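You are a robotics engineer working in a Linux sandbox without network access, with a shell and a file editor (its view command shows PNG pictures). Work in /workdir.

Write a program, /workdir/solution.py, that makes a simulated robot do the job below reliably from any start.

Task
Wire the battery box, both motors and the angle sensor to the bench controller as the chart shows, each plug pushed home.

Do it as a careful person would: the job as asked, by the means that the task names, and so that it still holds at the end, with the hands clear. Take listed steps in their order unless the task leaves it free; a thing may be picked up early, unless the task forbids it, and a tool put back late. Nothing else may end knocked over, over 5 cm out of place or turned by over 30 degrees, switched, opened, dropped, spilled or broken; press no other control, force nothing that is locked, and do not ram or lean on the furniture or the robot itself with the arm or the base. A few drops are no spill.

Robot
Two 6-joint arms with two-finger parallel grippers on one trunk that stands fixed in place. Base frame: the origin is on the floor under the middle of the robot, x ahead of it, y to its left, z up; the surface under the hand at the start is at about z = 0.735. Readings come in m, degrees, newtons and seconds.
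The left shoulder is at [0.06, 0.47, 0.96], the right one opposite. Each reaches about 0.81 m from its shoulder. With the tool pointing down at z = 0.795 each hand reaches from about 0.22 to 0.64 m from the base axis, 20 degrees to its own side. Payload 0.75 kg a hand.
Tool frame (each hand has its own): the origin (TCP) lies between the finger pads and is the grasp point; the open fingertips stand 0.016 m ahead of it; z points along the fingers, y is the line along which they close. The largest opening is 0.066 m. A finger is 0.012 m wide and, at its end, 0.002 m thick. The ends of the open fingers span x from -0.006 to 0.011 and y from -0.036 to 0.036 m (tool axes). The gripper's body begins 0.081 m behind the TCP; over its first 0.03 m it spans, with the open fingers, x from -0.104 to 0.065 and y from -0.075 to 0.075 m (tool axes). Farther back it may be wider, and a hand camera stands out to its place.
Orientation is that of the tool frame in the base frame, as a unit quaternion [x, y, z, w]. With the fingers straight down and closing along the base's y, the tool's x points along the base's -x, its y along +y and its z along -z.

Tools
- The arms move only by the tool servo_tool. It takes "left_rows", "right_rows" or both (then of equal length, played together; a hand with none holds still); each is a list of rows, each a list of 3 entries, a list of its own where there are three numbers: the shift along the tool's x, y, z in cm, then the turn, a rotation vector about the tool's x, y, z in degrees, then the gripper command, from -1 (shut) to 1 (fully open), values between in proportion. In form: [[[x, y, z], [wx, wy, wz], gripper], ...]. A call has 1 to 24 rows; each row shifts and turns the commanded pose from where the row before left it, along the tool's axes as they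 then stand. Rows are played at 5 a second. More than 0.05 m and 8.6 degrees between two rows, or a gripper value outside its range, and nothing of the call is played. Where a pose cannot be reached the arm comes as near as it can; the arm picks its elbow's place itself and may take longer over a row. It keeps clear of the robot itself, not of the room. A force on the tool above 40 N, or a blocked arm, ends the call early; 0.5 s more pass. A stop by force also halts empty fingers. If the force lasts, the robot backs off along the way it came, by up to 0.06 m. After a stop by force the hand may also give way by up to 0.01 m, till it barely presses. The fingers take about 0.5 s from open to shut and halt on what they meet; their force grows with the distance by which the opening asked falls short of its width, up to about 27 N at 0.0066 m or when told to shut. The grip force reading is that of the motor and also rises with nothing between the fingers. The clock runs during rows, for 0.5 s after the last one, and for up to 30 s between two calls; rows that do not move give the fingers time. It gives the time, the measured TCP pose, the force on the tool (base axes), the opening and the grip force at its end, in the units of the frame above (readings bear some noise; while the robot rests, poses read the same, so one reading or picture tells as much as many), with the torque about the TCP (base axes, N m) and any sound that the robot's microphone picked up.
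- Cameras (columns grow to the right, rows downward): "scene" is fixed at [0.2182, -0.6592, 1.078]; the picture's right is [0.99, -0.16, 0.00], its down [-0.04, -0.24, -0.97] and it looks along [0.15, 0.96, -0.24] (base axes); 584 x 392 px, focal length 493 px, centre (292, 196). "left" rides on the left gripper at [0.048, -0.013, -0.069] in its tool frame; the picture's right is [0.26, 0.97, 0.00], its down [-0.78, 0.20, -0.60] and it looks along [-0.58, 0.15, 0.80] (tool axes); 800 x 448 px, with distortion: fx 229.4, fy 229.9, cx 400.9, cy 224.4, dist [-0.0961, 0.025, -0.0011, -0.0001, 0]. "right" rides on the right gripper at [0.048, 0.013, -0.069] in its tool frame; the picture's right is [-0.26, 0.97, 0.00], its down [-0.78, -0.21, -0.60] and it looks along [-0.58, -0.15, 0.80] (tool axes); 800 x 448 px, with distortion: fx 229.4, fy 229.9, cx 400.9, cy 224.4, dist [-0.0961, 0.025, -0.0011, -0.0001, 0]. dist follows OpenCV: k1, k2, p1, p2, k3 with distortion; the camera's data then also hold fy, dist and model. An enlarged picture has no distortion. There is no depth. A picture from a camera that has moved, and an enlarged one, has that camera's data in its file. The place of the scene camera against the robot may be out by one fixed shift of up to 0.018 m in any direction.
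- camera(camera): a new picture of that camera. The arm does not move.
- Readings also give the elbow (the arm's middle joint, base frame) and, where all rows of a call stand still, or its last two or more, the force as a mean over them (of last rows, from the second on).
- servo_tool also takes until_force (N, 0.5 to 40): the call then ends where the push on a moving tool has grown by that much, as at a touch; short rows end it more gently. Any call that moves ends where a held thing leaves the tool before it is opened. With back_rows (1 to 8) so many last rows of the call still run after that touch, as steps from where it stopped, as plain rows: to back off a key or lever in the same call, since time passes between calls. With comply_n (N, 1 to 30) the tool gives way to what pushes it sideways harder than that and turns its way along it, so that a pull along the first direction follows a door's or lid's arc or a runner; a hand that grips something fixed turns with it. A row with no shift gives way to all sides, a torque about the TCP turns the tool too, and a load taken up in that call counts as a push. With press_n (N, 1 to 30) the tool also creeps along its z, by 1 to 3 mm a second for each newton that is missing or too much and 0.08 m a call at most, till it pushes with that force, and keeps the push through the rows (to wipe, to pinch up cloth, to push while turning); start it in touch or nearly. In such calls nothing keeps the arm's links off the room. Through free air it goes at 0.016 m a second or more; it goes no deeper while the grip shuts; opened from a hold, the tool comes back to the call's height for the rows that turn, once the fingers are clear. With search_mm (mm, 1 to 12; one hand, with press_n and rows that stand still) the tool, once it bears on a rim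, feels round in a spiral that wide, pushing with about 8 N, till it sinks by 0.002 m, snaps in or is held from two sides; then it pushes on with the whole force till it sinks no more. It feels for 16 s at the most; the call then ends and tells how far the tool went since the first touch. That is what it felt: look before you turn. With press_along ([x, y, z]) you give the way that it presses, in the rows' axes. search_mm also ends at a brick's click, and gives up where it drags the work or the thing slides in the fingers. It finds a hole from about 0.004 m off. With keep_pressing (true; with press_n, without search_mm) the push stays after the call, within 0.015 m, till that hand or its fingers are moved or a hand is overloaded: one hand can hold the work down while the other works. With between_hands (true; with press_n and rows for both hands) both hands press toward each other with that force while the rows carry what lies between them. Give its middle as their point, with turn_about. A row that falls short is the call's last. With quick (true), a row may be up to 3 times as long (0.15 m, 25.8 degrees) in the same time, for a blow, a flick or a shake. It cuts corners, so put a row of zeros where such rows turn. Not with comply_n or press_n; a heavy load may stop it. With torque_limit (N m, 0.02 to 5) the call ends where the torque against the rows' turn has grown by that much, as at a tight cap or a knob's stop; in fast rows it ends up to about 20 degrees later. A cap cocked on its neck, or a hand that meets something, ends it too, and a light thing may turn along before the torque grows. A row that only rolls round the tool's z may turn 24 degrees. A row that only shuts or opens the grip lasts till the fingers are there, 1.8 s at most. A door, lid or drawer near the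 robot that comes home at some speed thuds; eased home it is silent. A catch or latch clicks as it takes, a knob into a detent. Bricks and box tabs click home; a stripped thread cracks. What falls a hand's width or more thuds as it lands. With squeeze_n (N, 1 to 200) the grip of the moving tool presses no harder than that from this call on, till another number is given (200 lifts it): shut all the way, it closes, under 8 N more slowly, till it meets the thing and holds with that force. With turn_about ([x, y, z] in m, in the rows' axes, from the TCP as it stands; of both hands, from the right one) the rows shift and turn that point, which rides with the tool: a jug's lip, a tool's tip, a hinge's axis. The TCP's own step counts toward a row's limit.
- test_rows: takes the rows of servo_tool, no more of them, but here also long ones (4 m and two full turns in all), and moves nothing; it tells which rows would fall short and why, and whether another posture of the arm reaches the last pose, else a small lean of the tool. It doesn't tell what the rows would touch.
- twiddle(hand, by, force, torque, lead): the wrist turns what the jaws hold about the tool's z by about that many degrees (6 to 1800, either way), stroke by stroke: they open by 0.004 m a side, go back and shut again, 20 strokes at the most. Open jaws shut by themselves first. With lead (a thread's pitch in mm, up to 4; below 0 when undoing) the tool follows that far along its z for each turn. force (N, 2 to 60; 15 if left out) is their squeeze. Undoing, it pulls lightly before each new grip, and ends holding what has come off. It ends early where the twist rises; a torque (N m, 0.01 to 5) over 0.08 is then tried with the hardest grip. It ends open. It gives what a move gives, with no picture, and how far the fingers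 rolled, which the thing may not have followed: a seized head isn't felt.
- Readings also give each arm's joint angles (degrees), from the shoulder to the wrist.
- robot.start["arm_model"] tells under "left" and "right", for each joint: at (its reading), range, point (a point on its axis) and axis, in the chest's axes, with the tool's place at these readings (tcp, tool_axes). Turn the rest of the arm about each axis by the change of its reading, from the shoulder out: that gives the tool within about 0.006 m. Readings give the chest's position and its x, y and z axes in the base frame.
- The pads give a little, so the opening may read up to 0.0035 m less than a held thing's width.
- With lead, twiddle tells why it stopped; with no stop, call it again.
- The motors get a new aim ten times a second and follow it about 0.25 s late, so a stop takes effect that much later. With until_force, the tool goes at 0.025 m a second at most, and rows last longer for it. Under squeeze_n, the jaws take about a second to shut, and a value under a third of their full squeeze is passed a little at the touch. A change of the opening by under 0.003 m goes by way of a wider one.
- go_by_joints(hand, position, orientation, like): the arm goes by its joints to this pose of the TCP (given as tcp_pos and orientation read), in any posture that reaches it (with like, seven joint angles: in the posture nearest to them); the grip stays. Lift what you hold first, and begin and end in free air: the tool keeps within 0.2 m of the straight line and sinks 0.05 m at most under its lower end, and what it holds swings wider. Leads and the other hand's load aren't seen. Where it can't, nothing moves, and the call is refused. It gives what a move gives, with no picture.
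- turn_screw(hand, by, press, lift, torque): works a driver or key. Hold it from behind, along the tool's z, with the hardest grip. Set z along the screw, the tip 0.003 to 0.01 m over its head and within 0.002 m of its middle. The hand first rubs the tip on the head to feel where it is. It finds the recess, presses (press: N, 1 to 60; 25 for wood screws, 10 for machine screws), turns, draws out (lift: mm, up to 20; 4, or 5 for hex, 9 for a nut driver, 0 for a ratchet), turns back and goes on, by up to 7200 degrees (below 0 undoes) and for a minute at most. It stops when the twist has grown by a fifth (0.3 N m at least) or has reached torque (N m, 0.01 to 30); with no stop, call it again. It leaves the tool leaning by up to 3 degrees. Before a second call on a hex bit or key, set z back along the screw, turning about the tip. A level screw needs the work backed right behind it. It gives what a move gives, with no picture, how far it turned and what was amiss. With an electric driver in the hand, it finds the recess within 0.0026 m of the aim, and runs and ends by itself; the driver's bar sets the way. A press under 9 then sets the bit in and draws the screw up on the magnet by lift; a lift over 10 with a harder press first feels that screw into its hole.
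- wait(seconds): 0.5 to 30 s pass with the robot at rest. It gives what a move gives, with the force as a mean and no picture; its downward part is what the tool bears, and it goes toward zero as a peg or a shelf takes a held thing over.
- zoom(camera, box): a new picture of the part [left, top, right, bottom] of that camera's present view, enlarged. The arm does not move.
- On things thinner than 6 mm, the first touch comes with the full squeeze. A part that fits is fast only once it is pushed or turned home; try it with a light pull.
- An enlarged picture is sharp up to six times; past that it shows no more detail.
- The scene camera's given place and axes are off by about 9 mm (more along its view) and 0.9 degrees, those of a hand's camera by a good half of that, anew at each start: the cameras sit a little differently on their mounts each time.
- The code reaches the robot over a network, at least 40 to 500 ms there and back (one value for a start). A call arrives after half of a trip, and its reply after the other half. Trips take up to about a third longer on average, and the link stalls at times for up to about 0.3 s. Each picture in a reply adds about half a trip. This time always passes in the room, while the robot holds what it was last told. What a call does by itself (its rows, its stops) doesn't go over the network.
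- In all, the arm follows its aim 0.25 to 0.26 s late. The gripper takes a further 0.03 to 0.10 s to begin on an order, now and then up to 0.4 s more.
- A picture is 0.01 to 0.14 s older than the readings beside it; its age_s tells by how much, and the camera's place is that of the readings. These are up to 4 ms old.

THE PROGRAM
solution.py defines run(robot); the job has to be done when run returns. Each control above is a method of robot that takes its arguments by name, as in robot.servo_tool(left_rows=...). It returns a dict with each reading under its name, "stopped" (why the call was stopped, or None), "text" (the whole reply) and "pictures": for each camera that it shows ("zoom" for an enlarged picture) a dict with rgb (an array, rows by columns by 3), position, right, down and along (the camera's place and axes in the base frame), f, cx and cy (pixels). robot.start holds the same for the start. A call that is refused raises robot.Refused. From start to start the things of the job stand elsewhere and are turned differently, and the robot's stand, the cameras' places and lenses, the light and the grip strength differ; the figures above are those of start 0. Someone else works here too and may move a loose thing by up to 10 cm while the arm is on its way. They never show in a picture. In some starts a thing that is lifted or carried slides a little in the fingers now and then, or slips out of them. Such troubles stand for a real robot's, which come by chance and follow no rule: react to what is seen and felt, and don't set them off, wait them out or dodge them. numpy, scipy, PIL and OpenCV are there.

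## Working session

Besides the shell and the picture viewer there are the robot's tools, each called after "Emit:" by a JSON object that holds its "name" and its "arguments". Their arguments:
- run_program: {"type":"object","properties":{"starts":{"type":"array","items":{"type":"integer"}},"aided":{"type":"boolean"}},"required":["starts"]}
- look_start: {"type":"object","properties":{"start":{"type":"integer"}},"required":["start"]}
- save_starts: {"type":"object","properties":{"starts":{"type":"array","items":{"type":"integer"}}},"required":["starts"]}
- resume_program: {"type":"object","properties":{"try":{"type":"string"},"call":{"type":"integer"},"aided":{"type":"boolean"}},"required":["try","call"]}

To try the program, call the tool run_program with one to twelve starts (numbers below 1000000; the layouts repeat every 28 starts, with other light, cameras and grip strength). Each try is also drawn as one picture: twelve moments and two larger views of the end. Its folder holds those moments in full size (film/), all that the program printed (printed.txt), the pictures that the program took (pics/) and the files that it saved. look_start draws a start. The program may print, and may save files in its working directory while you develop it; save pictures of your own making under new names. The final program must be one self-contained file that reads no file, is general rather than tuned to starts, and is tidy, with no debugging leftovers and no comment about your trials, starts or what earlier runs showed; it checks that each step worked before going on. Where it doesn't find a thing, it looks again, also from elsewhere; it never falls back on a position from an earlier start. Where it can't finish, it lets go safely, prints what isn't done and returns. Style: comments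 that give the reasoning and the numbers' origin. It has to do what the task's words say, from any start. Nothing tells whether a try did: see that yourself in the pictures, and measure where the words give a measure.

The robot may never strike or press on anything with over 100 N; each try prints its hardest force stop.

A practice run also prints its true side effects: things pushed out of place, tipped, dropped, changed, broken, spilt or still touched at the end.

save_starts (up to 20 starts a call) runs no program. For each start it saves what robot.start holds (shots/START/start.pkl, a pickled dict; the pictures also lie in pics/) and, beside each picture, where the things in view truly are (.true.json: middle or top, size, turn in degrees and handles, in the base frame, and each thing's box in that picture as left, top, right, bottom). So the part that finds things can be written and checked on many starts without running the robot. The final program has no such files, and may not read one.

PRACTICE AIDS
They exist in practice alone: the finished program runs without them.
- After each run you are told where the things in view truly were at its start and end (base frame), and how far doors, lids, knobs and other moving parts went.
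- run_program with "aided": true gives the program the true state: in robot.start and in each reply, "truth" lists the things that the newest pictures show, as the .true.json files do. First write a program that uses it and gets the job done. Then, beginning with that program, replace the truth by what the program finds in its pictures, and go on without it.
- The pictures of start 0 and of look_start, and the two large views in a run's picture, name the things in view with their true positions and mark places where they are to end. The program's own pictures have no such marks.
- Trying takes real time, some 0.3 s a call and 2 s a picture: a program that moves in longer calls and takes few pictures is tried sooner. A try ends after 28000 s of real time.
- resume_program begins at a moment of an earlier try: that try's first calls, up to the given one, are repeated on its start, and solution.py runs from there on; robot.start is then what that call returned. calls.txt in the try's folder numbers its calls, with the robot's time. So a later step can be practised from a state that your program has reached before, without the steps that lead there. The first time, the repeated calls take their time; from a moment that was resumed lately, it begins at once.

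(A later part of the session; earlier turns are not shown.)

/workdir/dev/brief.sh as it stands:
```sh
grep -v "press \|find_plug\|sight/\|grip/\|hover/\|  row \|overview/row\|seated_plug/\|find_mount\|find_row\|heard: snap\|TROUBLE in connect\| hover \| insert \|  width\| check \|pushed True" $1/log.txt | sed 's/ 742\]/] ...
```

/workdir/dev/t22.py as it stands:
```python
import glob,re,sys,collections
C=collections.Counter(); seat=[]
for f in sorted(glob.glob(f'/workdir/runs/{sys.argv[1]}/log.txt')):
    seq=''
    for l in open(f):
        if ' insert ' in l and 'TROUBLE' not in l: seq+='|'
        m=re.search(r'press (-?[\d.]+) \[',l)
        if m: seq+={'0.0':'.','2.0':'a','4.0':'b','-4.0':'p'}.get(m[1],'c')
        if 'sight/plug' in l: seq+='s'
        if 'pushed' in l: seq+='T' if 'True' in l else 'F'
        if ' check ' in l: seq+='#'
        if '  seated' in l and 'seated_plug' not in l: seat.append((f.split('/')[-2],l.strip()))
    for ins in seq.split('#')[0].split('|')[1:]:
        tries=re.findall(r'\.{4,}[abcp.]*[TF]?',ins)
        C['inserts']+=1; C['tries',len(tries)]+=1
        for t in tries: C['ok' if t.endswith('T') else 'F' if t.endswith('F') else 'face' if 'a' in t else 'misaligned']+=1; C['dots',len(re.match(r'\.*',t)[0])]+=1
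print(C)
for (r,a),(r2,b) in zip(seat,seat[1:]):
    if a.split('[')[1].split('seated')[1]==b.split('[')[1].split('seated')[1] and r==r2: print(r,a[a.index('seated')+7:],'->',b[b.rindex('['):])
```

Emit:
{"name": "run_program", "arguments": {"starts": [169,174,177,181,182,183,187,171,193,178,189,180], "aided": true}}

```text
start 169: the program ran to its end; ended at 779 s after 454 calls; force stops 0; side effects: none; picture: runs/035_start169/film.png
truly, at the start (base frame, m): red lead middle [0.351, 0.349, 0.738]; red plug middle [0.466, 0.35, 0.742], turned -116.0 degrees; red plug middle [0.42, 0.257, 0.742], turned -116.0 degrees; yellow lead middle [0.347, -0.068, 0.74]; yellow plug middle [0.417, -0.01, 0.742], turned -65.0 degrees; yellow plug middle [0.461, -0.105, 0.742], turned -65.0 degrees; blue lead middle [0.347, 0.139, 0.738]; blue plug middle [0.416, 0.046, 0.742], turned -117.0 degrees; blue plug middle [0.464, 0.138, 0.742], turned -117.0 degrees; green lead middle [0.268, -0.093, 0.738]; green plug middle [0.357, -0.167, 0.742], turned -103.0 degrees; green plug middle [0.381, -0.066, 0.742], turned -103.0 degrees
truly, at the end (base frame, m): red lead middle [0.424, 0.192, 0.749]; red plug middle [0.52, 0.285, 0.765], turned -90.0 degrees; red plug middle [0.519, 0.1, 0.765], turned -91.0 degrees; yellow lead middle [0.429, 0.128, 0.751]; yellow plug middle [0.521, 0.185, 0.765], turned -90.0 degrees; yellow plug middle [0.521, 0.032, 0.765], turned -91.0 degrees; blue lead middle [0.43, -0.045, 0.749]; blue plug middle [0.521, -0.155, 0.764], turned -90.0 degrees; blue plug middle [0.521, 0.066, 0.764], turned -90.0 degrees; green lead middle [0.424, -0.163, 0.748]; green plug middle [0.521, -0.255, 0.765], turned -90.0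 degrees; green plug middle [0.521, -0.07, 0.765], turned -90.0 degrees; fork post middle [0.404, 0.505, 0.8], turned -90.0 degrees
All eight plugs are home.

start 174: the program ran to its end; ended at 699 s after 445 calls; force stops 0; side effects: none; picture: runs/035_start174/film.png
truly, at the start (base frame, m): red lead middle [0.313, 0.237, 0.738]; red plug middle [0.407, 0.304, 0.742], turned -82.0 degrees; red plug middle [0.422, 0.201, 0.742], turned -82.0 degrees; yellow lead middle [0.331, -0.077, 0.738]; yellow plug middle [0.44, -0.031, 0.742], turned -92.0 degrees; yellow plug middle [0.43, -0.134, 0.742], turned -94.0 degrees; blue lead middle [0.358, -0.021, 0.739]; blue plug middle [0.461, -0.076, 0.742], turned -93.0 degrees; blue plug middle [0.462, 0.027, 0.742], turned -91.0 degrees; green lead middle [0.253, -0.147, 0.738]; green plug middle [0.355, -0.199, 0.742], turned -90.0 degrees; green plug middle [0.36, -0.096, 0.742], turned -89.0 degrees; fork post middle [0.404, 0.505, 0.8], turned -90.0 degrees; wiring chart middle [0.743, 0.148, 0.868], turned -91.0 degrees
truly, at the end (base frame, m): red lead middle [0.424, 0.194, 0.749]; red plug middle [0.52, 0.285, 0.765], turned -90.0 degrees; red plug middle [0.519, 0.1, 0.765], turned -91.0 degrees; yellow lead middle [0.421, 0.109, 0.75]; yellow plug middle [0.521, 0.185, 0.765], turned -90.0 degrees; yellow plug middle [0.521, 0.032, 0.766], turned -90.0 degrees; blue lead middle [0.43, -0.044, 0.75]; blue plug middle [0.521, -0.155, 0.765], turned -91.0 degrees; blue plug middle [0.521, 0.066, 0.765], turned -90.0 degrees; green lead middle [0.424, -0.163, 0.748]; green plug middle [0.521, -0.255, 0.765], turned -90.0 degrees; green plug middle [0.521, -0.07, 0.765],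 turned -90.0 degrees; fork post middle [0.404, 0.505, 0.8], turned -90.0 degrees
Trying again: the right arm was stopped: stopped in row 1 (right hand): the held thing left the tool; the commanded pose is now the measured one.
All eight plugs are home.

start 177: the program ran to its end; ended at 666 s after 382 calls; force stops 0; side effects: none; picture: runs/035_start177/film.png
truly, at the start (base frame, m): red lead middle [0.33, 0.32, 0.738]; red plug middle [0.438, 0.359, 0.742], turned -97.0 degrees; red plug middle [0.425, 0.256, 0.742], turned -97.0 degrees; yellow lead middle [0.284, -0.036, 0.738]; yellow plug middle [0.4, -0.036, 0.742], turned -117.0 degrees; yellow plug middle [0.354, -0.129, 0.742], turned -117.0 degrees; blue lead middle [0.26, 0.049, 0.739]; blue plug middle [0.373, 0.022, 0.742], turned -76.0 degrees; blue plug middle [0.35, 0.124, 0.742], turned -77.0 degrees; green lead middle [0.314, -0.184, 0.738]; green plug middle [0.389, -0.272, 0.742], turned -114.0 degrees; green plug middle [0.432, -0.177, 0.742], turned -114.0 degrees; wiring chart middle [0.707, 0.018, 0.868], turned -96.0 degrees; fork post middle [0.354, 0.505, 0.8], turned -90.0 degrees
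truly, at the end (base frame, m): red lead middle [0.374, 0.192, 0.75]; red plug middle [0.47, 0.285, 0.765], turned -90.0 degrees; red plug middle [0.47, 0.1, 0.765], turned -90.0 degrees; yellow lead middle [0.371, 0.11, 0.748]; yellow plug middle [0.471, 0.185, 0.765], turned -89.0 degrees; yellow plug middle [0.471, 0.032, 0.765], turned -90.0 degrees; blue lead middle [0.379, -0.045, 0.749]; blue plug middle [0.471, -0.154, 0.764], turned -91.0 degrees; blue plug middle [0.471, 0.066, 0.765], turned -89.0 degrees; green lead middle [0.373, -0.165, 0.75]; green plug middle [0.471, -0.255, 0.765], turned -91.0 degrees; green plug middle [0.471, -0.07, 0.766], turned -90.0 degrees; fork post middle [0.354, 0.505, 0.8], turned -90.0 degrees
Trying again: the left arm was stopped: stopped in row 3 (left hand): the held thing left the tool; the commanded pose is now the measured one.
All eight plugs are home.

start 181: the program ran to its end; ended at 695 s after 417 calls; force stops 0; side effects: none; picture: runs/035_start181/film.png
truly, at the start (base frame, m): red lead middle [0.306, 0.373, 0.738]; red plug middle [0.409, 0.423, 0.742], turned -91.0 degrees; red plug middle [0.407, 0.319, 0.742], turned -91.0 degrees; yellow lead middle [0.295, -0.064, 0.739]; yellow plug middle [0.367, 0.028, 0.742], turned -65.0 degrees; yellow plug middle [0.41, -0.067, 0.742], turned -65.0 degrees; blue lead middle [0.315, 0.143, 0.738]; blue plug middle [0.426, 0.109, 0.742], turned -81.0 degrees; blue plug middle [0.409, 0.211, 0.742], turned -81.0 degrees; green lead middle [0.257, -0.122, 0.738]; green plug middle [0.322, -0.216, 0.742], turned -119.0 degrees; green plug middle [0.375, -0.127, 0.742], turned -116.0 degrees; fork post middle [0.354, 0.555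, 0.8], turned -90.0 degrees; wiring chart middle [0.732, 0.148, 0.868], turned -97.0 degrees
truly, at the end (base frame, m): red lead middle [0.373, 0.243, 0.751]; red plug middle [0.469, 0.336, 0.766], turned -91.0 degrees; red plug middle [0.469, 0.15, 0.765], turned -91.0 degrees; yellow lead middle [0.371, 0.158, 0.749]; yellow plug middle [0.471, 0.235, 0.765], turned -90.0 degrees; yellow plug middle [0.471, 0.082, 0.766], turned -90.0 degrees; blue lead middle [0.379, 0.005, 0.75]; blue plug middle [0.471, -0.105, 0.765], turned -91.0 degrees; blue plug middle [0.471, 0.116, 0.765], turned -89.0 degrees; green lead middle [0.374, -0.112, 0.749]; green plug middle [0.471, -0.205, 0.765], turned -90.0 degrees; green plug middle [0.471, -0.02, 0.765], turned -91.0 degrees
All eight plugs are home.

start 182: the program ran to its end; ended at 807 s after 458 calls; force stops 0; side effects: none; picture: runs/035_start182/film.png
truly, at the start (base frame, m): red lead middle [0.246, 0.19, 0.738]; red plug middle [0.336, 0.261, 0.742], turned -79.0 degrees; red plug middle [0.356, 0.159, 0.742], turned -79.0 degrees; yellow lead middle [0.304, 0.005, 0.738]; yellow plug middle [0.42, 0.015, 0.742], turned -111.0 degrees; yellow plug middle [0.382, -0.081, 0.742], turned -111.0 degrees; blue lead middle [0.319, 0.151, 0.739]; blue plug middle [0.428, 0.112, 0.742], turned -83.0 degrees; blue plug middle [0.415, 0.215, 0.742], turned -83.0 degrees; green lead middle [0.27, -0.173, 0.738]; green plug middle [0.362, -0.244, 0.742], turned -101.0 degrees; green plug middle [0.382, -0.142, 0.742], turned -101.0 degrees; fork post middle [0.354, 0.555, 0.8], turned -90.0 degrees; wiring chart middle [0.71, 0.125, 0.868], turned -88.0 degrees; throwing ball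 middle [0.354, 0.627, 0.769], turned 90.0 degrees; boom extension middle [0.266, 0.637, 0.744], turned -92.0 degrees
truly, at the end (base frame, m): red lead middle [0.374, 0.243, 0.749]; red plug middle [0.469, 0.335, 0.765], turned -90.0 degrees; red plug middle [0.469, 0.15, 0.765], turned -90.0 degrees; yellow lead middle [0.371, 0.16, 0.749]; yellow plug middle [0.471, 0.235, 0.765], turned -90.0 degrees; yellow plug middle [0.471, 0.082, 0.765], turned -90.0 degrees; blue lead middle [0.379, 0.006, 0.749]; blue plug middle [0.471, -0.105, 0.765], turned -91.0 degrees; blue plug middle [0.471, 0.116, 0.765], turned -90.0 degrees; green lead middle [0.374, -0.112, 0.749]; green plug middle [0.472, -0.205, 0.765], turned -90.0 degrees; green plug middle [0.471, -0.02, 0.765], turned -90.0 degrees
All eight plugs are home.

start 183: the program ran to its end; ended at 657 s after 397 calls; force stops 0; side effects: none; picture: runs/035_start183/film.png
truly, at the start (base frame, m): red lead middle [0.244, 0.322, 0.738]; red plug middle [0.349, 0.367, 0.742], turned -94.0 degrees; red plug middle [0.342, 0.263, 0.742], turned -94.0 degrees; yellow lead middle [0.32, 0.006, 0.738]; yellow plug middle [0.434, 0.027, 0.742], turned -106.0 degrees; yellow plug middle [0.405, -0.073, 0.742], turned -106.0 degrees; blue lead middle [0.269, 0.132, 0.738]; blue plug middle [0.385, 0.125, 0.742], turned -67.0 degrees; blue plug middle [0.344, 0.22, 0.742], turned -67.0 degrees; green lead middle [0.323, -0.281, 0.738]; green plug middle [0.44, -0.282, 0.742], turned -64.0 degrees; green plug middle [0.394, -0.189, 0.742], turned -64.0 degrees
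truly, at the end (base frame, m): red lead middle [0.373, 0.242, 0.752]; red plug middle [0.469, 0.335, 0.766], turned -90.0 degrees; red plug middle [0.47, 0.15, 0.765], turned -90.0 degrees; yellow lead middle [0.371, 0.16, 0.749]; yellow plug middle [0.471, 0.235, 0.765], turned -90.0 degrees; yellow plug middle [0.471, 0.082, 0.766], turned -90.0 degrees; blue lead middle [0.379, 0.007, 0.749]; blue plug middle [0.471, -0.104, 0.764], turned -92.0 degrees; blue plug middle [0.471, 0.116, 0.765], turned -89.0 degrees; green lead middle [0.374, -0.113, 0.748]; green plug middle [0.471, -0.205, 0.764], turned -90.0 degrees; green plug middle [0.471, -0.02, 0.764], turned -90.0 degrees
All eight plugs are home.

start 187: the program ran to its end; ended at 731 s after 427 calls; force stops 0; side effects: none; picture: runs/035_start187/film.png
truly, at the start (base frame, m): red lead middle [0.383, 0.353, 0.738]; red plug middle [0.497, 0.362, 0.742], turned -112.0 degrees; red plug middle [0.458, 0.266, 0.742], turned -112.0 degrees; yellow lead middle [0.354, -0.047, 0.738]; yellow plug middle [0.458, 0.005, 0.742], turned -90.0 degrees; yellow plug middle [0.458, -0.099, 0.742], turned -90.0 degrees; blue lead middle [0.311, 0.109, 0.738]; blue plug middle [0.415, 0.059, 0.742], turned -89.0 degrees; blue plug middle [0.414, 0.163, 0.742], turned -89.0 degrees; green lead middle [0.286, -0.278, 0.738]; green plug middle [0.4, -0.302, 0.742], turned -75.0 degrees; green plug middle [0.373, -0.201, 0.742], turned -75.0 degrees
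truly, at the end (base frame, m): red lead middle [0.424, 0.191, 0.75]; red plug middle [0.52, 0.285, 0.765], turned -89.0 degrees; red plug middle [0.52, 0.1, 0.765], turned -91.0 degrees; yellow lead middle [0.421, 0.109, 0.748]; yellow plug middle [0.521, 0.185, 0.765], turned -90.0 degrees; yellow plug middle [0.521, 0.032, 0.766], turned -90.0 degrees; blue lead middle [0.429, -0.044, 0.75]; blue plug middle [0.521, -0.155, 0.765], turned -91.0 degrees; blue plug middle [0.521, 0.066, 0.765], turned -90.0 degrees; green lead middle [0.424, -0.161, 0.749]; green plug middle [0.521, -0.255, 0.766], turned -90.0 degrees; green plug middle [0.521, -0.07, 0.765], turned -91.0 degrees; fork post middle [0.404, 0.505, 0.8], turned -90.0 degrees
All eight plugs are home.

start 171: the program ran to its end; ended at 562 s after 391 calls; force stops 0; side effects: none; picture: runs/035_start171/film.png
truly, at the start (base frame, m): red lead middle [0.323, 0.175, 0.738]; red plug middle [0.407, 0.252, 0.742], turned -76.0 degrees; red plug middle [0.436, 0.151, 0.742], turned -75.0 degrees; yellow lead middle [0.241, -0.024, 0.738]; yellow plug middle [0.321, 0.061, 0.742], turned -70.0 degrees; yellow plug middle [0.357, -0.037, 0.742], turned -70.0 degrees; blue lead middle [0.248, 0.152, 0.739]; blue plug middle [0.36, 0.106, 0.742], turned -92.0 degrees; blue plug middle [0.344, 0.203, 0.742], turned -92.0 degrees; green lead middle [0.285, -0.198, 0.738]; green plug middle [0.402, -0.199, 0.742], turned -64.0 degrees; green plug middle [0.356, -0.105, 0.742], turned -64.0 degrees; fork post middle [0.354, 0.555, 0.8], turned -90.0 degrees
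truly, at the end (base frame, m): red lead middle [0.373, 0.243, 0.749]; red plug middle [0.469, 0.335, 0.765], turned -90.0 degrees; red plug middle [0.468, 0.15, 0.766], turned -91.0 degrees; yellow lead middle [0.371, 0.158, 0.75]; yellow plug middle [0.471, 0.235, 0.765], turned -90.0 degrees; yellow plug middle [0.471, 0.082, 0.766], turned -90.0 degrees; blue lead middle [0.38, 0.006, 0.75]; blue plug middle [0.471, -0.105, 0.765], turned -90.0 degrees; blue plug middle [0.471, 0.116, 0.766], turned -90.0 degrees; green lead middle [0.374, -0.113, 0.748]; green plug middle [0.471, -0.205, 0.765], turned -91.0 degrees; green plug middle [0.471, -0.02, 0.765], turned -90.0 degrees
All eight plugs are home.

start 193: the program ran to its end; ended at 606 s after 378 calls; force stops 0; side effects: none; picture: runs/035_start193/film.png
truly, at the start (base frame, m): red lead middle [0.326, 0.26, 0.738]; red plug middle [0.425, 0.319, 0.742], turned -86.0 degrees; red plug middle [0.431, 0.215, 0.742], turned -86.0 degrees; yellow lead middle [0.254, -0.018, 0.738]; yellow plug middle [0.367, 0.009, 0.742], turned -103.0 degrees; yellow plug middle [0.344, -0.092, 0.742], turned -103.0 degrees; blue lead middle [0.318, -0.023, 0.739]; blue plug middle [0.437, -0.012, 0.742], turned -55.0 degrees; blue plug middle [0.377, 0.073, 0.742], turned -55.0 degrees; green lead middle [0.252, -0.298, 0.738]; green plug middle [0.369, -0.302, 0.742], turned -65.0 degrees; green plug middle [0.325, -0.207, 0.742], turned -65.0 degrees; fork post middle [0.354, 0.505, 0.8], turned -90.0 degrees
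truly, at the end (base frame, m): red lead middle [0.374, 0.192, 0.749]; red plug middle [0.469, 0.285, 0.765], turned -90.0 degrees; red plug middle [0.469, 0.1, 0.765], turned -89.0 degrees; yellow lead middle [0.371, 0.11, 0.75]; yellow plug middle [0.471, 0.185, 0.765], turned -90.0 degrees; yellow plug middle [0.471, 0.032, 0.766], turned -90.0 degrees; blue lead middle [0.38, -0.039, 0.751]; blue plug middle [0.471, -0.155, 0.765], turned -91.0 degrees; blue plug middle [0.471, 0.066, 0.765], turned -89.0 degrees; green lead middle [0.374, -0.163, 0.75]; green plug middle [0.471, -0.255, 0.765], turned -90.0 degrees; green plug middle [0.471, -0.07, 0.765], turned -89.0 degrees; fork post middle [0.354, 0.505, 0.8], turned -90.0 degrees
All eight plugs are home.

start 178: the program ran to its end; ended at 1676 s after 1031 calls; force stops 2, the hardest at 46 N; side effects: none; picture: runs/035_start178/film.png
truly, at the start (base frame, m): red lead middle [0.306, 0.272, 0.738]; red plug middle [0.429, 0.258, 0.742], turned -121.0 degrees; red plug middle [0.354, 0.176, 0.742], turned -121.0 degrees; yellow lead middle [0.336, -0.013, 0.738]; yellow plug middle [0.44, 0.039, 0.742], turned -90.0 degrees; yellow plug middle [0.44, -0.065, 0.742], turned -90.0 degrees; blue lead middle [0.344, 0.154, 0.738]; blue plug middle [0.45, 0.107, 0.742], turned -88.0 degrees; blue plug middle [0.446, 0.211, 0.742], turned -88.0 degrees; green lead middle [0.284, -0.197, 0.738]; green plug middle [0.4, -0.206, 0.742], turned -68.0 degrees; green plug middle [0.36, -0.11, 0.742], turned -68.0 degrees; fork post middle [0.404, 0.555, 0.8], turned -90.0 degrees
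truly, at the end (base frame, m): red lead middle [0.424, 0.243, 0.749]; red plug middle [0.519, 0.335, 0.764], turned -90.0 degrees; red plug middle [0.52, 0.15, 0.765], turned -90.0 degrees; yellow lead middle [0.423, 0.142, 0.75]; yellow plug middle [0.521, 0.235, 0.765], turned -89.0 degrees; yellow plug middle [0.521, 0.082, 0.765], turned -91.0 degrees; blue lead middle [0.39, 0.04, 0.751]; blue plug middle [0.419, -0.097, 0.745], turned -98.0 degrees; blue plug middle [0.521, 0.116, 0.765], turned -89.0 degrees; green lead middle [0.32, -0.083, 0.738]; green plug middle [0.418, -0.19, 0.742], turned -122.0 degrees; green plug middle [0.417, 0.001, 0.742], turned -83.0 degrees
Trying again: socket 2 is not seen.
Trying again: socket angle sensor is not seen.
Trying again: socket 2 is not seen.
Trying again: socket angle sensor is not seen.
Trying again: socket 2 is not seen.
Trying again: socket angle sensor is not seen.
Trying again: socket catch motor is not seen.
Trying again: socket catch motor is not seen.
Trying again: socket catch motor is not seen.
Trying again: socket 2 is not seen.
Trying again: socket catch motor is not seen.
Trying again: the right arm was stopped: stopped in row 17 (right hand): the force on the tool passed its limit at 43 N (the readings are from after the stop); the commanded pose is now the measured one.
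Trying again: socket catch motor is not seen.
Trying again: the right arm was stopped: stopped in row 12 (right hand): the force on the tool passed its limit at 46 N (the readings are from after the stop); the commanded pose is now the measured one.
Trying again: socket angle sensor is not seen.
Trying again: socket catch motor is not seen.
Trying again: socket 2 is not seen.
Trying again: socket catch motor is not seen.
Not done: the red plug for socket battery box is in, but was not seen to be home.
Not done: the red plug for socket PWR is in, but was not seen to be home.
Not done: the yellow plug for socket winch motor is in, but was not seen to be home.
Not done: the yellow plug for socket B is in, but was not seen to be home.
Not done: the blue plug for socket catch motor is not in.
Not done: the blue plug for socket A is in, but was not seen to be home.
Not done: the green plug for socket angle sensor is not in.
Not done: the green plug for socket 2 is not in.

start 189: the program ran to its end; ended at 712 s after 428 calls; force stops 0; side effects: none; picture: runs/035_start189/film.png
truly, at the start (base frame, m): red lead middle [0.383, 0.173, 0.738]; red plug middle [0.489, 0.217, 0.742], turned -95.0 degrees; red plug middle [0.481, 0.114, 0.742], turned -95.0 degrees; yellow lead middle [0.36, -0.163, 0.738]; yellow plug middle [0.462, -0.1, 0.742], turned -80.0 degrees; yellow plug middle [0.466, -0.203, 0.742], turned -83.0 degrees; blue lead middle [0.359, -0.131, 0.739]; blue plug middle [0.488, -0.148, 0.742], turned -79.0 degrees; blue plug middle [0.427, -0.054, 0.742], turned -76.0 degrees; green lead middle [0.279, -0.23, 0.739]; green plug middle [0.374, -0.298, 0.742], turned -98.0 degrees; green plug middle [0.39, -0.193, 0.742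], turned -99.0 degrees; fork post middle [0.404, 0.405, 0.8], turned -90.0 degrees
truly, at the end (base frame, m): red lead middle [0.424, 0.093, 0.75]; red plug middle [0.519, 0.185, 0.766], turned -90.0 degrees; red plug middle [0.52, 0.0, 0.765], turned -90.0 degrees; yellow lead middle [0.421, 0.01, 0.748]; yellow plug middle [0.521, 0.085, 0.765], turned -89.0 degrees; yellow plug middle [0.521, -0.068, 0.764], turned -91.0 degrees; blue lead middle [0.429, -0.143, 0.75]; blue plug middle [0.521, -0.254, 0.765], turned -92.0 degrees; blue plug middle [0.521, -0.034, 0.765], turned -89.0 degrees; green lead middle [0.424, -0.263, 0.75]; green plug middle [0.521, -0.355, 0.766], turned -90.0 degrees; green plug middle [0.522, -0.17, 0.765], turned -90.0 degrees; fork post middle [0.404, 0.405, 0.8], turned -90.0 degrees
All eight plugs are home.

start 180: the program ran to its end; ended at 619 s after 402 calls; force stops 0; side effects: none; picture: runs/035_start180/film.png
truly, at the start (base frame, m): red lead middle [0.334, 0.389, 0.738]; red plug middle [0.447, 0.411, 0.742], turned -106.0 degrees; red plug middle [0.418, 0.311, 0.742], turned -106.0 degrees; yellow lead middle [0.374, -0.061, 0.738]; yellow plug middle [0.462, 0.015, 0.742], turned -76.0 degrees; yellow plug middle [0.488, -0.085, 0.742], turned -76.0 degrees; blue lead middle [0.36, 0.129, 0.738]; blue plug middle [0.474, 0.108, 0.742], turned -74.0 degrees; blue plug middle [0.446, 0.208, 0.742], turned -74.0 degrees; green lead middle [0.34, -0.182, 0.738]; green plug middle [0.412, -0.273, 0.742], turned -115.0 degrees; green plug middle [0.456, -0.179, 0.742], turned -115.0 degrees; fork post middle [0.404, 0.555, 0.8], turned -90.0 degrees
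truly, at the end (base frame, m): red lead middle [0.424, 0.244, 0.75]; red plug middle [0.52, 0.335, 0.765], turned -91.0 degrees; red plug middle [0.52, 0.15, 0.765], turned -91.0 degrees; yellow lead middle [0.421, 0.156, 0.749]; yellow plug middle [0.521, 0.235, 0.765], turned -90.0 degrees; yellow plug middle [0.521, 0.082, 0.765], turned -90.0 degrees; blue lead middle [0.43, 0.004, 0.75]; blue plug middle [0.521, -0.105, 0.765], turned -89.0 degrees; blue plug middle [0.521, 0.116, 0.766], turned -90.0 degrees; green lead middle [0.424, -0.112, 0.747]; green plug middle [0.521, -0.205, 0.764], turned -90.0 degrees; green plug middle [0.521, -0.02, 0.765], turned -90.0 degrees
All eight plugs are home.
```

```bash
cd /workdir/dev; python summ.py '035_*'; python t22.py '035_*' | head -1
```

```text
035_169  ang win_ win 2>-100_ cat>-25_ B 2 cat A PWR bat |+ 454
035_171  bat PWR win ang 2 cat>-25_ B cat_ cat A | 391
035_174  bat PWR ang? ang 2>-200_ cat A>-100_ win A_ A B 2 | 445
035_177  cat A>-100_ win A ang PWR bat B? 2 |+ 382
035_178  win 2?_ ang?_ B 2?_ bat ang?_ 2?_ ang?_ cat_!POP PWR>200_ win B cat_ cat?_ A PWR cat?_ cat?_ 2?_ cat?_ cat~? cat?_ ang~? ang?_ 2~ cat?_ 2?_ cat?_ 1031
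035_180  win cat>-25_ B 2 ang cat_ cat PWR bat A |+ 402
035_181  2>-100_ win B>100_ ang 2 cat_ B cat A PWR bat | 417
035_182  cat_ cat A>-100_ bat PWR win A B 2 ang |++ | 458
035_183  cat_ win>75_ A cat win B PWR bat 2 ang | 397
035_187  cat_ A>200_ win cat_ A cat B PWR bat 2 ang | 427
035_189  bat PWR ang 2>-200_ cat A>-50_ win_ A win B 2 | 428
035_193  bat PWR cat A>-50_ win A Bc_ B 2 ang | 378
rounds,tugs,relays,pops,troubles,repush,calls [144, 3, 45, 1, 20, 5, 5610]
Counter({'inserts': 112, 'ok': 94, ('tries', 1): 91, ('dots', 4): 84, ('tries', 0): 17, ('dots', 5): 9, ('dots', 6): 7, 'misaligned': 4, ('tries', 2): 3, 'face': 2, ('tries', 3): 1})
```

```bash
cd /workdir/dev; ls; ls ../runs | tail -15; wc -l p*.py sol.py; sh brief.sh ../runs/035_start178 200 | head -120
```

```text
__pycache__
ba0.py
banked19.py
banked34.py
brief.sh
build.sh
cal.py
cal_all.py
cal_fing.py
cal_plug.py
cal_row.py
cal_row2.py
dist.py
exp1.py
exp2.py
exp3.py
exp4.py
exp5.py
h.py
ins.py
joint_err.pkl
kin.py
lay.pkl
lay.py
montage.py
old
old15
old20
old21
old29
old30
old31
old32
old34
order.py
order2.py
order3.py
ov.py
p1_geometry.py
p2_models.py
p3_vision.py
p4_arm.py
p5_order.py
p6_job.py
plot.py
probe.json
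probe.py
pv.py
sol.py
sol15.py
stub.py
summ.py
t1.py
t10.py
t11.py
t12.py
t13.py
t14.py
t15.py
t16.py
t17.py
t18.py
t19.py
t2.py
t20.py
t21.py
t22.py
t3.py
t4.py
t5.py
t6.py
t7.py
t8.py
t9.py
tidy.py
top.py
vis.py
034_start153
034_start156
034_start157
035_start169
035_start171
035_start174
035_start177
035_start178
035_start180
035_start181
035_start182
035_start183
035_start187
035_start189
035_start193
   102 p1_geometry.py
   126 p2_models.py
   317 p3_vision.py
   196 p4_arm.py
    97 p5_order.py
   680 p6_job.py
    14 plot.py
    40 probe.py
    12 pv.py
  1520 sol.py
  3104 total
[18] survey -> red[[341 179 739]@-30, [416 264 738]@-29] yellow[[427 -61 741]@1, [426  44 740]@1] blue[[436 113 740]@3, [430 217 739]@3] green[[ 390 -206  740]@23, [ 348 -109 ]@23] b<r cpu 9
[18] connect [426  44 740]@1 winch motor None
[59] survey -> red[[353 174 740]@-31, [429 257 738]@-30] yellow[[415  19 740]@-56] blue[[446 105 739]@1, [442 210 740]@2] green[[ 393 -211  740]@22, [ 353 -113  743]@22] b<r r<y b<y cpu 24
[59] connect [ 353 -113  743]@22 2 None
[79] lay_down right [427 -17]@-1
[99] survey -> red[[360 167 741]@-32, [428 257 739]@-32] yellow[[419  24 741]@-59] blue[[446 104 738]@2, [441 209 740]@2] green[[ 395 -202  740]@-36, [410 -15 741]@3] b<r r<y b<y cpu 38
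[99] connect [ 395 -202  740]@-36 angle sensor None
[120] lay_down right [ 426 -204 ]@-1
[139] survey -> red[[362 165 739]@-32, [429 255 739]@-31] yellow[[420  22]@-59] blue[[444 207 740]@2] green[[ 416 -189  744]@-3, [416 -22 741]@30] b<r r<y b<y cpu 52
[139] connect [420  22]@-59 B None
[178] survey -> red[[378 155 740]@-30, [430 254 738]@-31] blue[[447 101 740]@1, [444 206 740]@2] green[[ 409 -205  740]@-4, [416 -20 741]@30] b<r r<y b<y cpu 63
[178] connect [416 -20 741]@30 2 None
[201] lay_down right [431 -19]@-1
[220] survey -> red[[377 156 741]@-30, [429 255 738]@-31] blue[[446 102 739]@2, [442 206 741]@1] green[[ 409 -201 ]@-33, [413 -15 739]@6] b<r r<y b<y cpu 77
[220] connect [429 255 738]@-31 battery box None
[260] survey -> red[[381 158 741]@-30] blue[[446 104 740]@1, [443 209 740]@2] green[[ 412 -197 ]@-32, [416 -11 741]@7] b<r r<y b<y cpu 88
[260] connect [ 412 -197 ]@-32 angle sensor None
[281] lay_down right [ 427 -202 ]@-1
[299] survey -> red[[381 157 740]@-30] blue[[447 104 739]@1, [443 208 740]@2] green[[ 406 -200 ]@-3, [416 -18 740]@30] b<r r<y b<y cpu 100
[299] connect [416 -18 740]@30 2 None
[320] lay_down right [429 -18]@-1
[337] survey -> red[[380 156]@-30] blue[[444 207 740]@2] green[[ 419 -181  745]@-31, [411 -12 743]@5] b<r r<y b<y cpu 115
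[337] connect [ 419 -181  745]@-31 angle sensor None
[357] lay_down right [ 428 -203 ]@-1
[375] survey -> red[[381 157 740]@-30] blue[[446 104 739]@2, [443 209 739]@2] green[[ 407 -203  741]@-3, [412 -16 741]@31] b<r r<y b<y cpu 126
[375] connect [446 104 739]@2 catch motor None
[375]   place [355   4]@-30
[387] lay_down left [355   4]@-30
[389]    ! None ['heard: pop, pop']
[403] survey -> red[[386 154 737]@-57] yellow[[366  66 740]@30, [404  90 740]@-6] blue[[355   9 740]@-29, [442 208 739]@8] green[[ 409 -201 ]@-4, [415 -15]@31] b<y y<b b<r cpu 137
[403] connect [386 154 737]@-57 PWR 0.200
[403]   place [380 254]@-30
[413] lay_down left [380 254]@-30
[429] survey -> red[[387 250 738]@-43] yellow[[366  67 740]@30, [404  90 740]@-7] blue[[355   9 740]@-29, [442 208 739]@8] green[[ 409 -201  741]@-4, [415 -15 741]@31] b<y y<b cpu 148
[429] connect [404  90 740]@-7 winch motor None
[471] survey -> red[[386 251 739]@-43] yellow[[412  71]@-38] blue[[367  33 739]@-74, [446 211 739]@-20] green[[ 409 -201  741]@-4, [415 -15 741]@31] b<y y<b cpu 159
[471] connect [412  71]@-38 B None
[507] survey -> red[[387 249 739]@-43] blue[[411  15 738]@-85, [449 207 738]@-18] green[[ 409 -202  741]@-4, [415 -16 741]@30] b<y y<b cpu 167
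[507] connect [411  15 738]@-85 catch motor None
[507]   place [355  15]@-30
[518] lay_down left [355  15]@-30
[532] survey -> red[[386 249 739]@-43] blue[[372   8 743]@-65, [466 210 739]@-14] green[[ 410 -202  741]@-4, [416 -18 741]@29] b<y y<b cpu 174
[532] connect [372   8 743]@-65 catch motor None
[556] lay_down right [ 428 -104 ]@-1
[574] survey -> red[[385 250 740]@-43] blue[[ 414 -104  741]@-16, [484 181 738]@41] green[[ 407 -204 ]@-8, [419 -31 740]@19] y<b g<b cpu 186
[574] connect [484 181 738]@41 A None
[612] survey -> red[[387 248 738]@-43] blue[[ 418 -102  739]@-22] green[[ 411 -203  741]@-7, [422 -30 740]@20] y<b g<b cpu 193
[612] connect [387 248 738]@-43 PWR None
[647] survey -> blue[[ 418 -102  739]@-22] green[[ 411 -203  741]@-8, [421 -30 741]@19] y<b g<b y<r cpu 201
[647] connect [ 418 -102  739]@-22 catch motor None
[669] lay_down right [ 428 -104 ]@-1
[685] survey -> blue[[ 409 -104  740]@-19] green[[ 408 -204 ]@-8, [421 -36 740]@17] y<b g<b cpu 209
[685] connect [ 409 -104  740]@-19 catch motor None
[708] lay_down right [ 427 -106 ]@-1
[724] survey -> blue[[ 409 -111  737]@-18] green[[ 418 -190  744]@-8, [423 -45 741]@17] y<b g<b y<r cpu 220
[724] connect [423 -45 741]@17 2 None
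[745] lay_down right [429 -19]@-1
[761] survey -> blue[[367 -64 748]@-24] green[[ 409 -201  743]@-30, [409 -13]@8] g<b y<b y<r cpu 231
[761] connect [367 -64 748]@-24 catch motor None
[784] lay_down right [ 428 -104 ]@-1
[796] survey -> blue[[ 412 -104  740]@-15] green[[ 411 -200  741]@-28, [417 -17 740]@11] y<b g<b y<r cpu 241
[796] connect [ 412 -104  740]@-15 catch motor None
[796] tug [ 412 -104  740]@-15 catch motor
[796]   path [[392 -99]@-15, [378 -85]@-49, [375 -65]@-83, [373 -45]@-83, [370 -26]@-78, [361  -8]@-59]
[796]   place [380 -84]@-30
[803]   cable held 0.0018
[805]    ! stopped in row 17 (right hand): the force on the tool passed its limit at 43 N (the readings are from after the stop) 
[805] TROUBLE in tug the right arm was stopped: stopped in row 17 (right hand): the force on the tool passed its limit at 43 N (the readings are from after the stop)
[818] survey -> blue[[383 -77 740]@-8] green[[ 410 -200  741]@-29, [417 -16 740]@12] g<b y<b y<r cpu 246
[818] connect [383 -77 740]@-8 catch motor None
[839] lay_down right [ 428 -104 ]@-1
[855] survey -> blue[[ 416 -110  738]@-3] green[[ 419 -187  745]@-28, [421 -20]@10] g<b y<b y<r cpu 256
[855] connect [ 419 -187  745]@-28 angle sensor None
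[855] tug [ 419 -187  745]@-28 angle sensor
[855]   path [[ 402 -177 ]@-28, [ 386 -165 ]@-31, [ 367 -159 ]@-15, [ 347 -155 ]@-13, [ 328 -151 ]@-14, [ 309 -145 ]@-18]
[855]   place [ 380 -187 ]@-30
[861]   cable held 0.0023
[863]    ! stopped in row 12 (right hand): the force on the tool passed its limit at 46 N (the readings are from after the stop) 
[863] TROUBLE in tug the right arm was stopped: stopped in row 12 (right hand): the force on the tool passed its limit at 46 N (the readings are from after the stop)
[876] survey -> blue[[ 410 -104  746]@-3] green[[ 369 -204  745]@-32, [420 -20 740]@11] g<b y<b y<r cpu 260
[876] connect [ 369 -204  745]@-32 angle sensor None
[896] lay_down right [ 427 -205 ]@-1
[908] survey -> blue[[ 417 -100  739]@-7] green[[ 407 -202 ]@-4, [422 -22 741]@27] g<b y<b y<r cpu 267
[908] connect [422 -22 741]@27 2 None
[908] tug [422 -22 741]@27 2
[908]   path [[404 -31]@27, [386 -40]@23, [367 -46]@10, [348 -51]@14, [328 -54]@6, [309 -60]@19]
[908]   place [380  38]@30
[916]   cable held 0.003
[929] survey -> blue[[296 -70 750]@-51] green[[ 411 -199  741]@-17, [381  36 740]@39] g<b y<b y<r cpu 271
[929] connect [296 -70 750]@-51 catch motor None
[949] lay_down right [ 428 -104 ]@-1
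[965] survey -> blue[[ 408 -106  743]@-15] green[[ 408 -200  741]@-18, [379  38 740]@38] g<b y<b y<r cpu 280
[965] connect [379  38 740]@38 2 None
[985] lay_down right [429 -18]@-0
[1001] survey -> blue[[ 417 -117  739]@-10] green[[ 418 -181  744]@-32, [412 -12]@1] g<b y<b y<r cpu 292
[1001] connect [ 417 -117  739]@-10 catch motor None
[1024] lay_down right [ 428 -103 ]@-1
[1031] end 298.505240361
```

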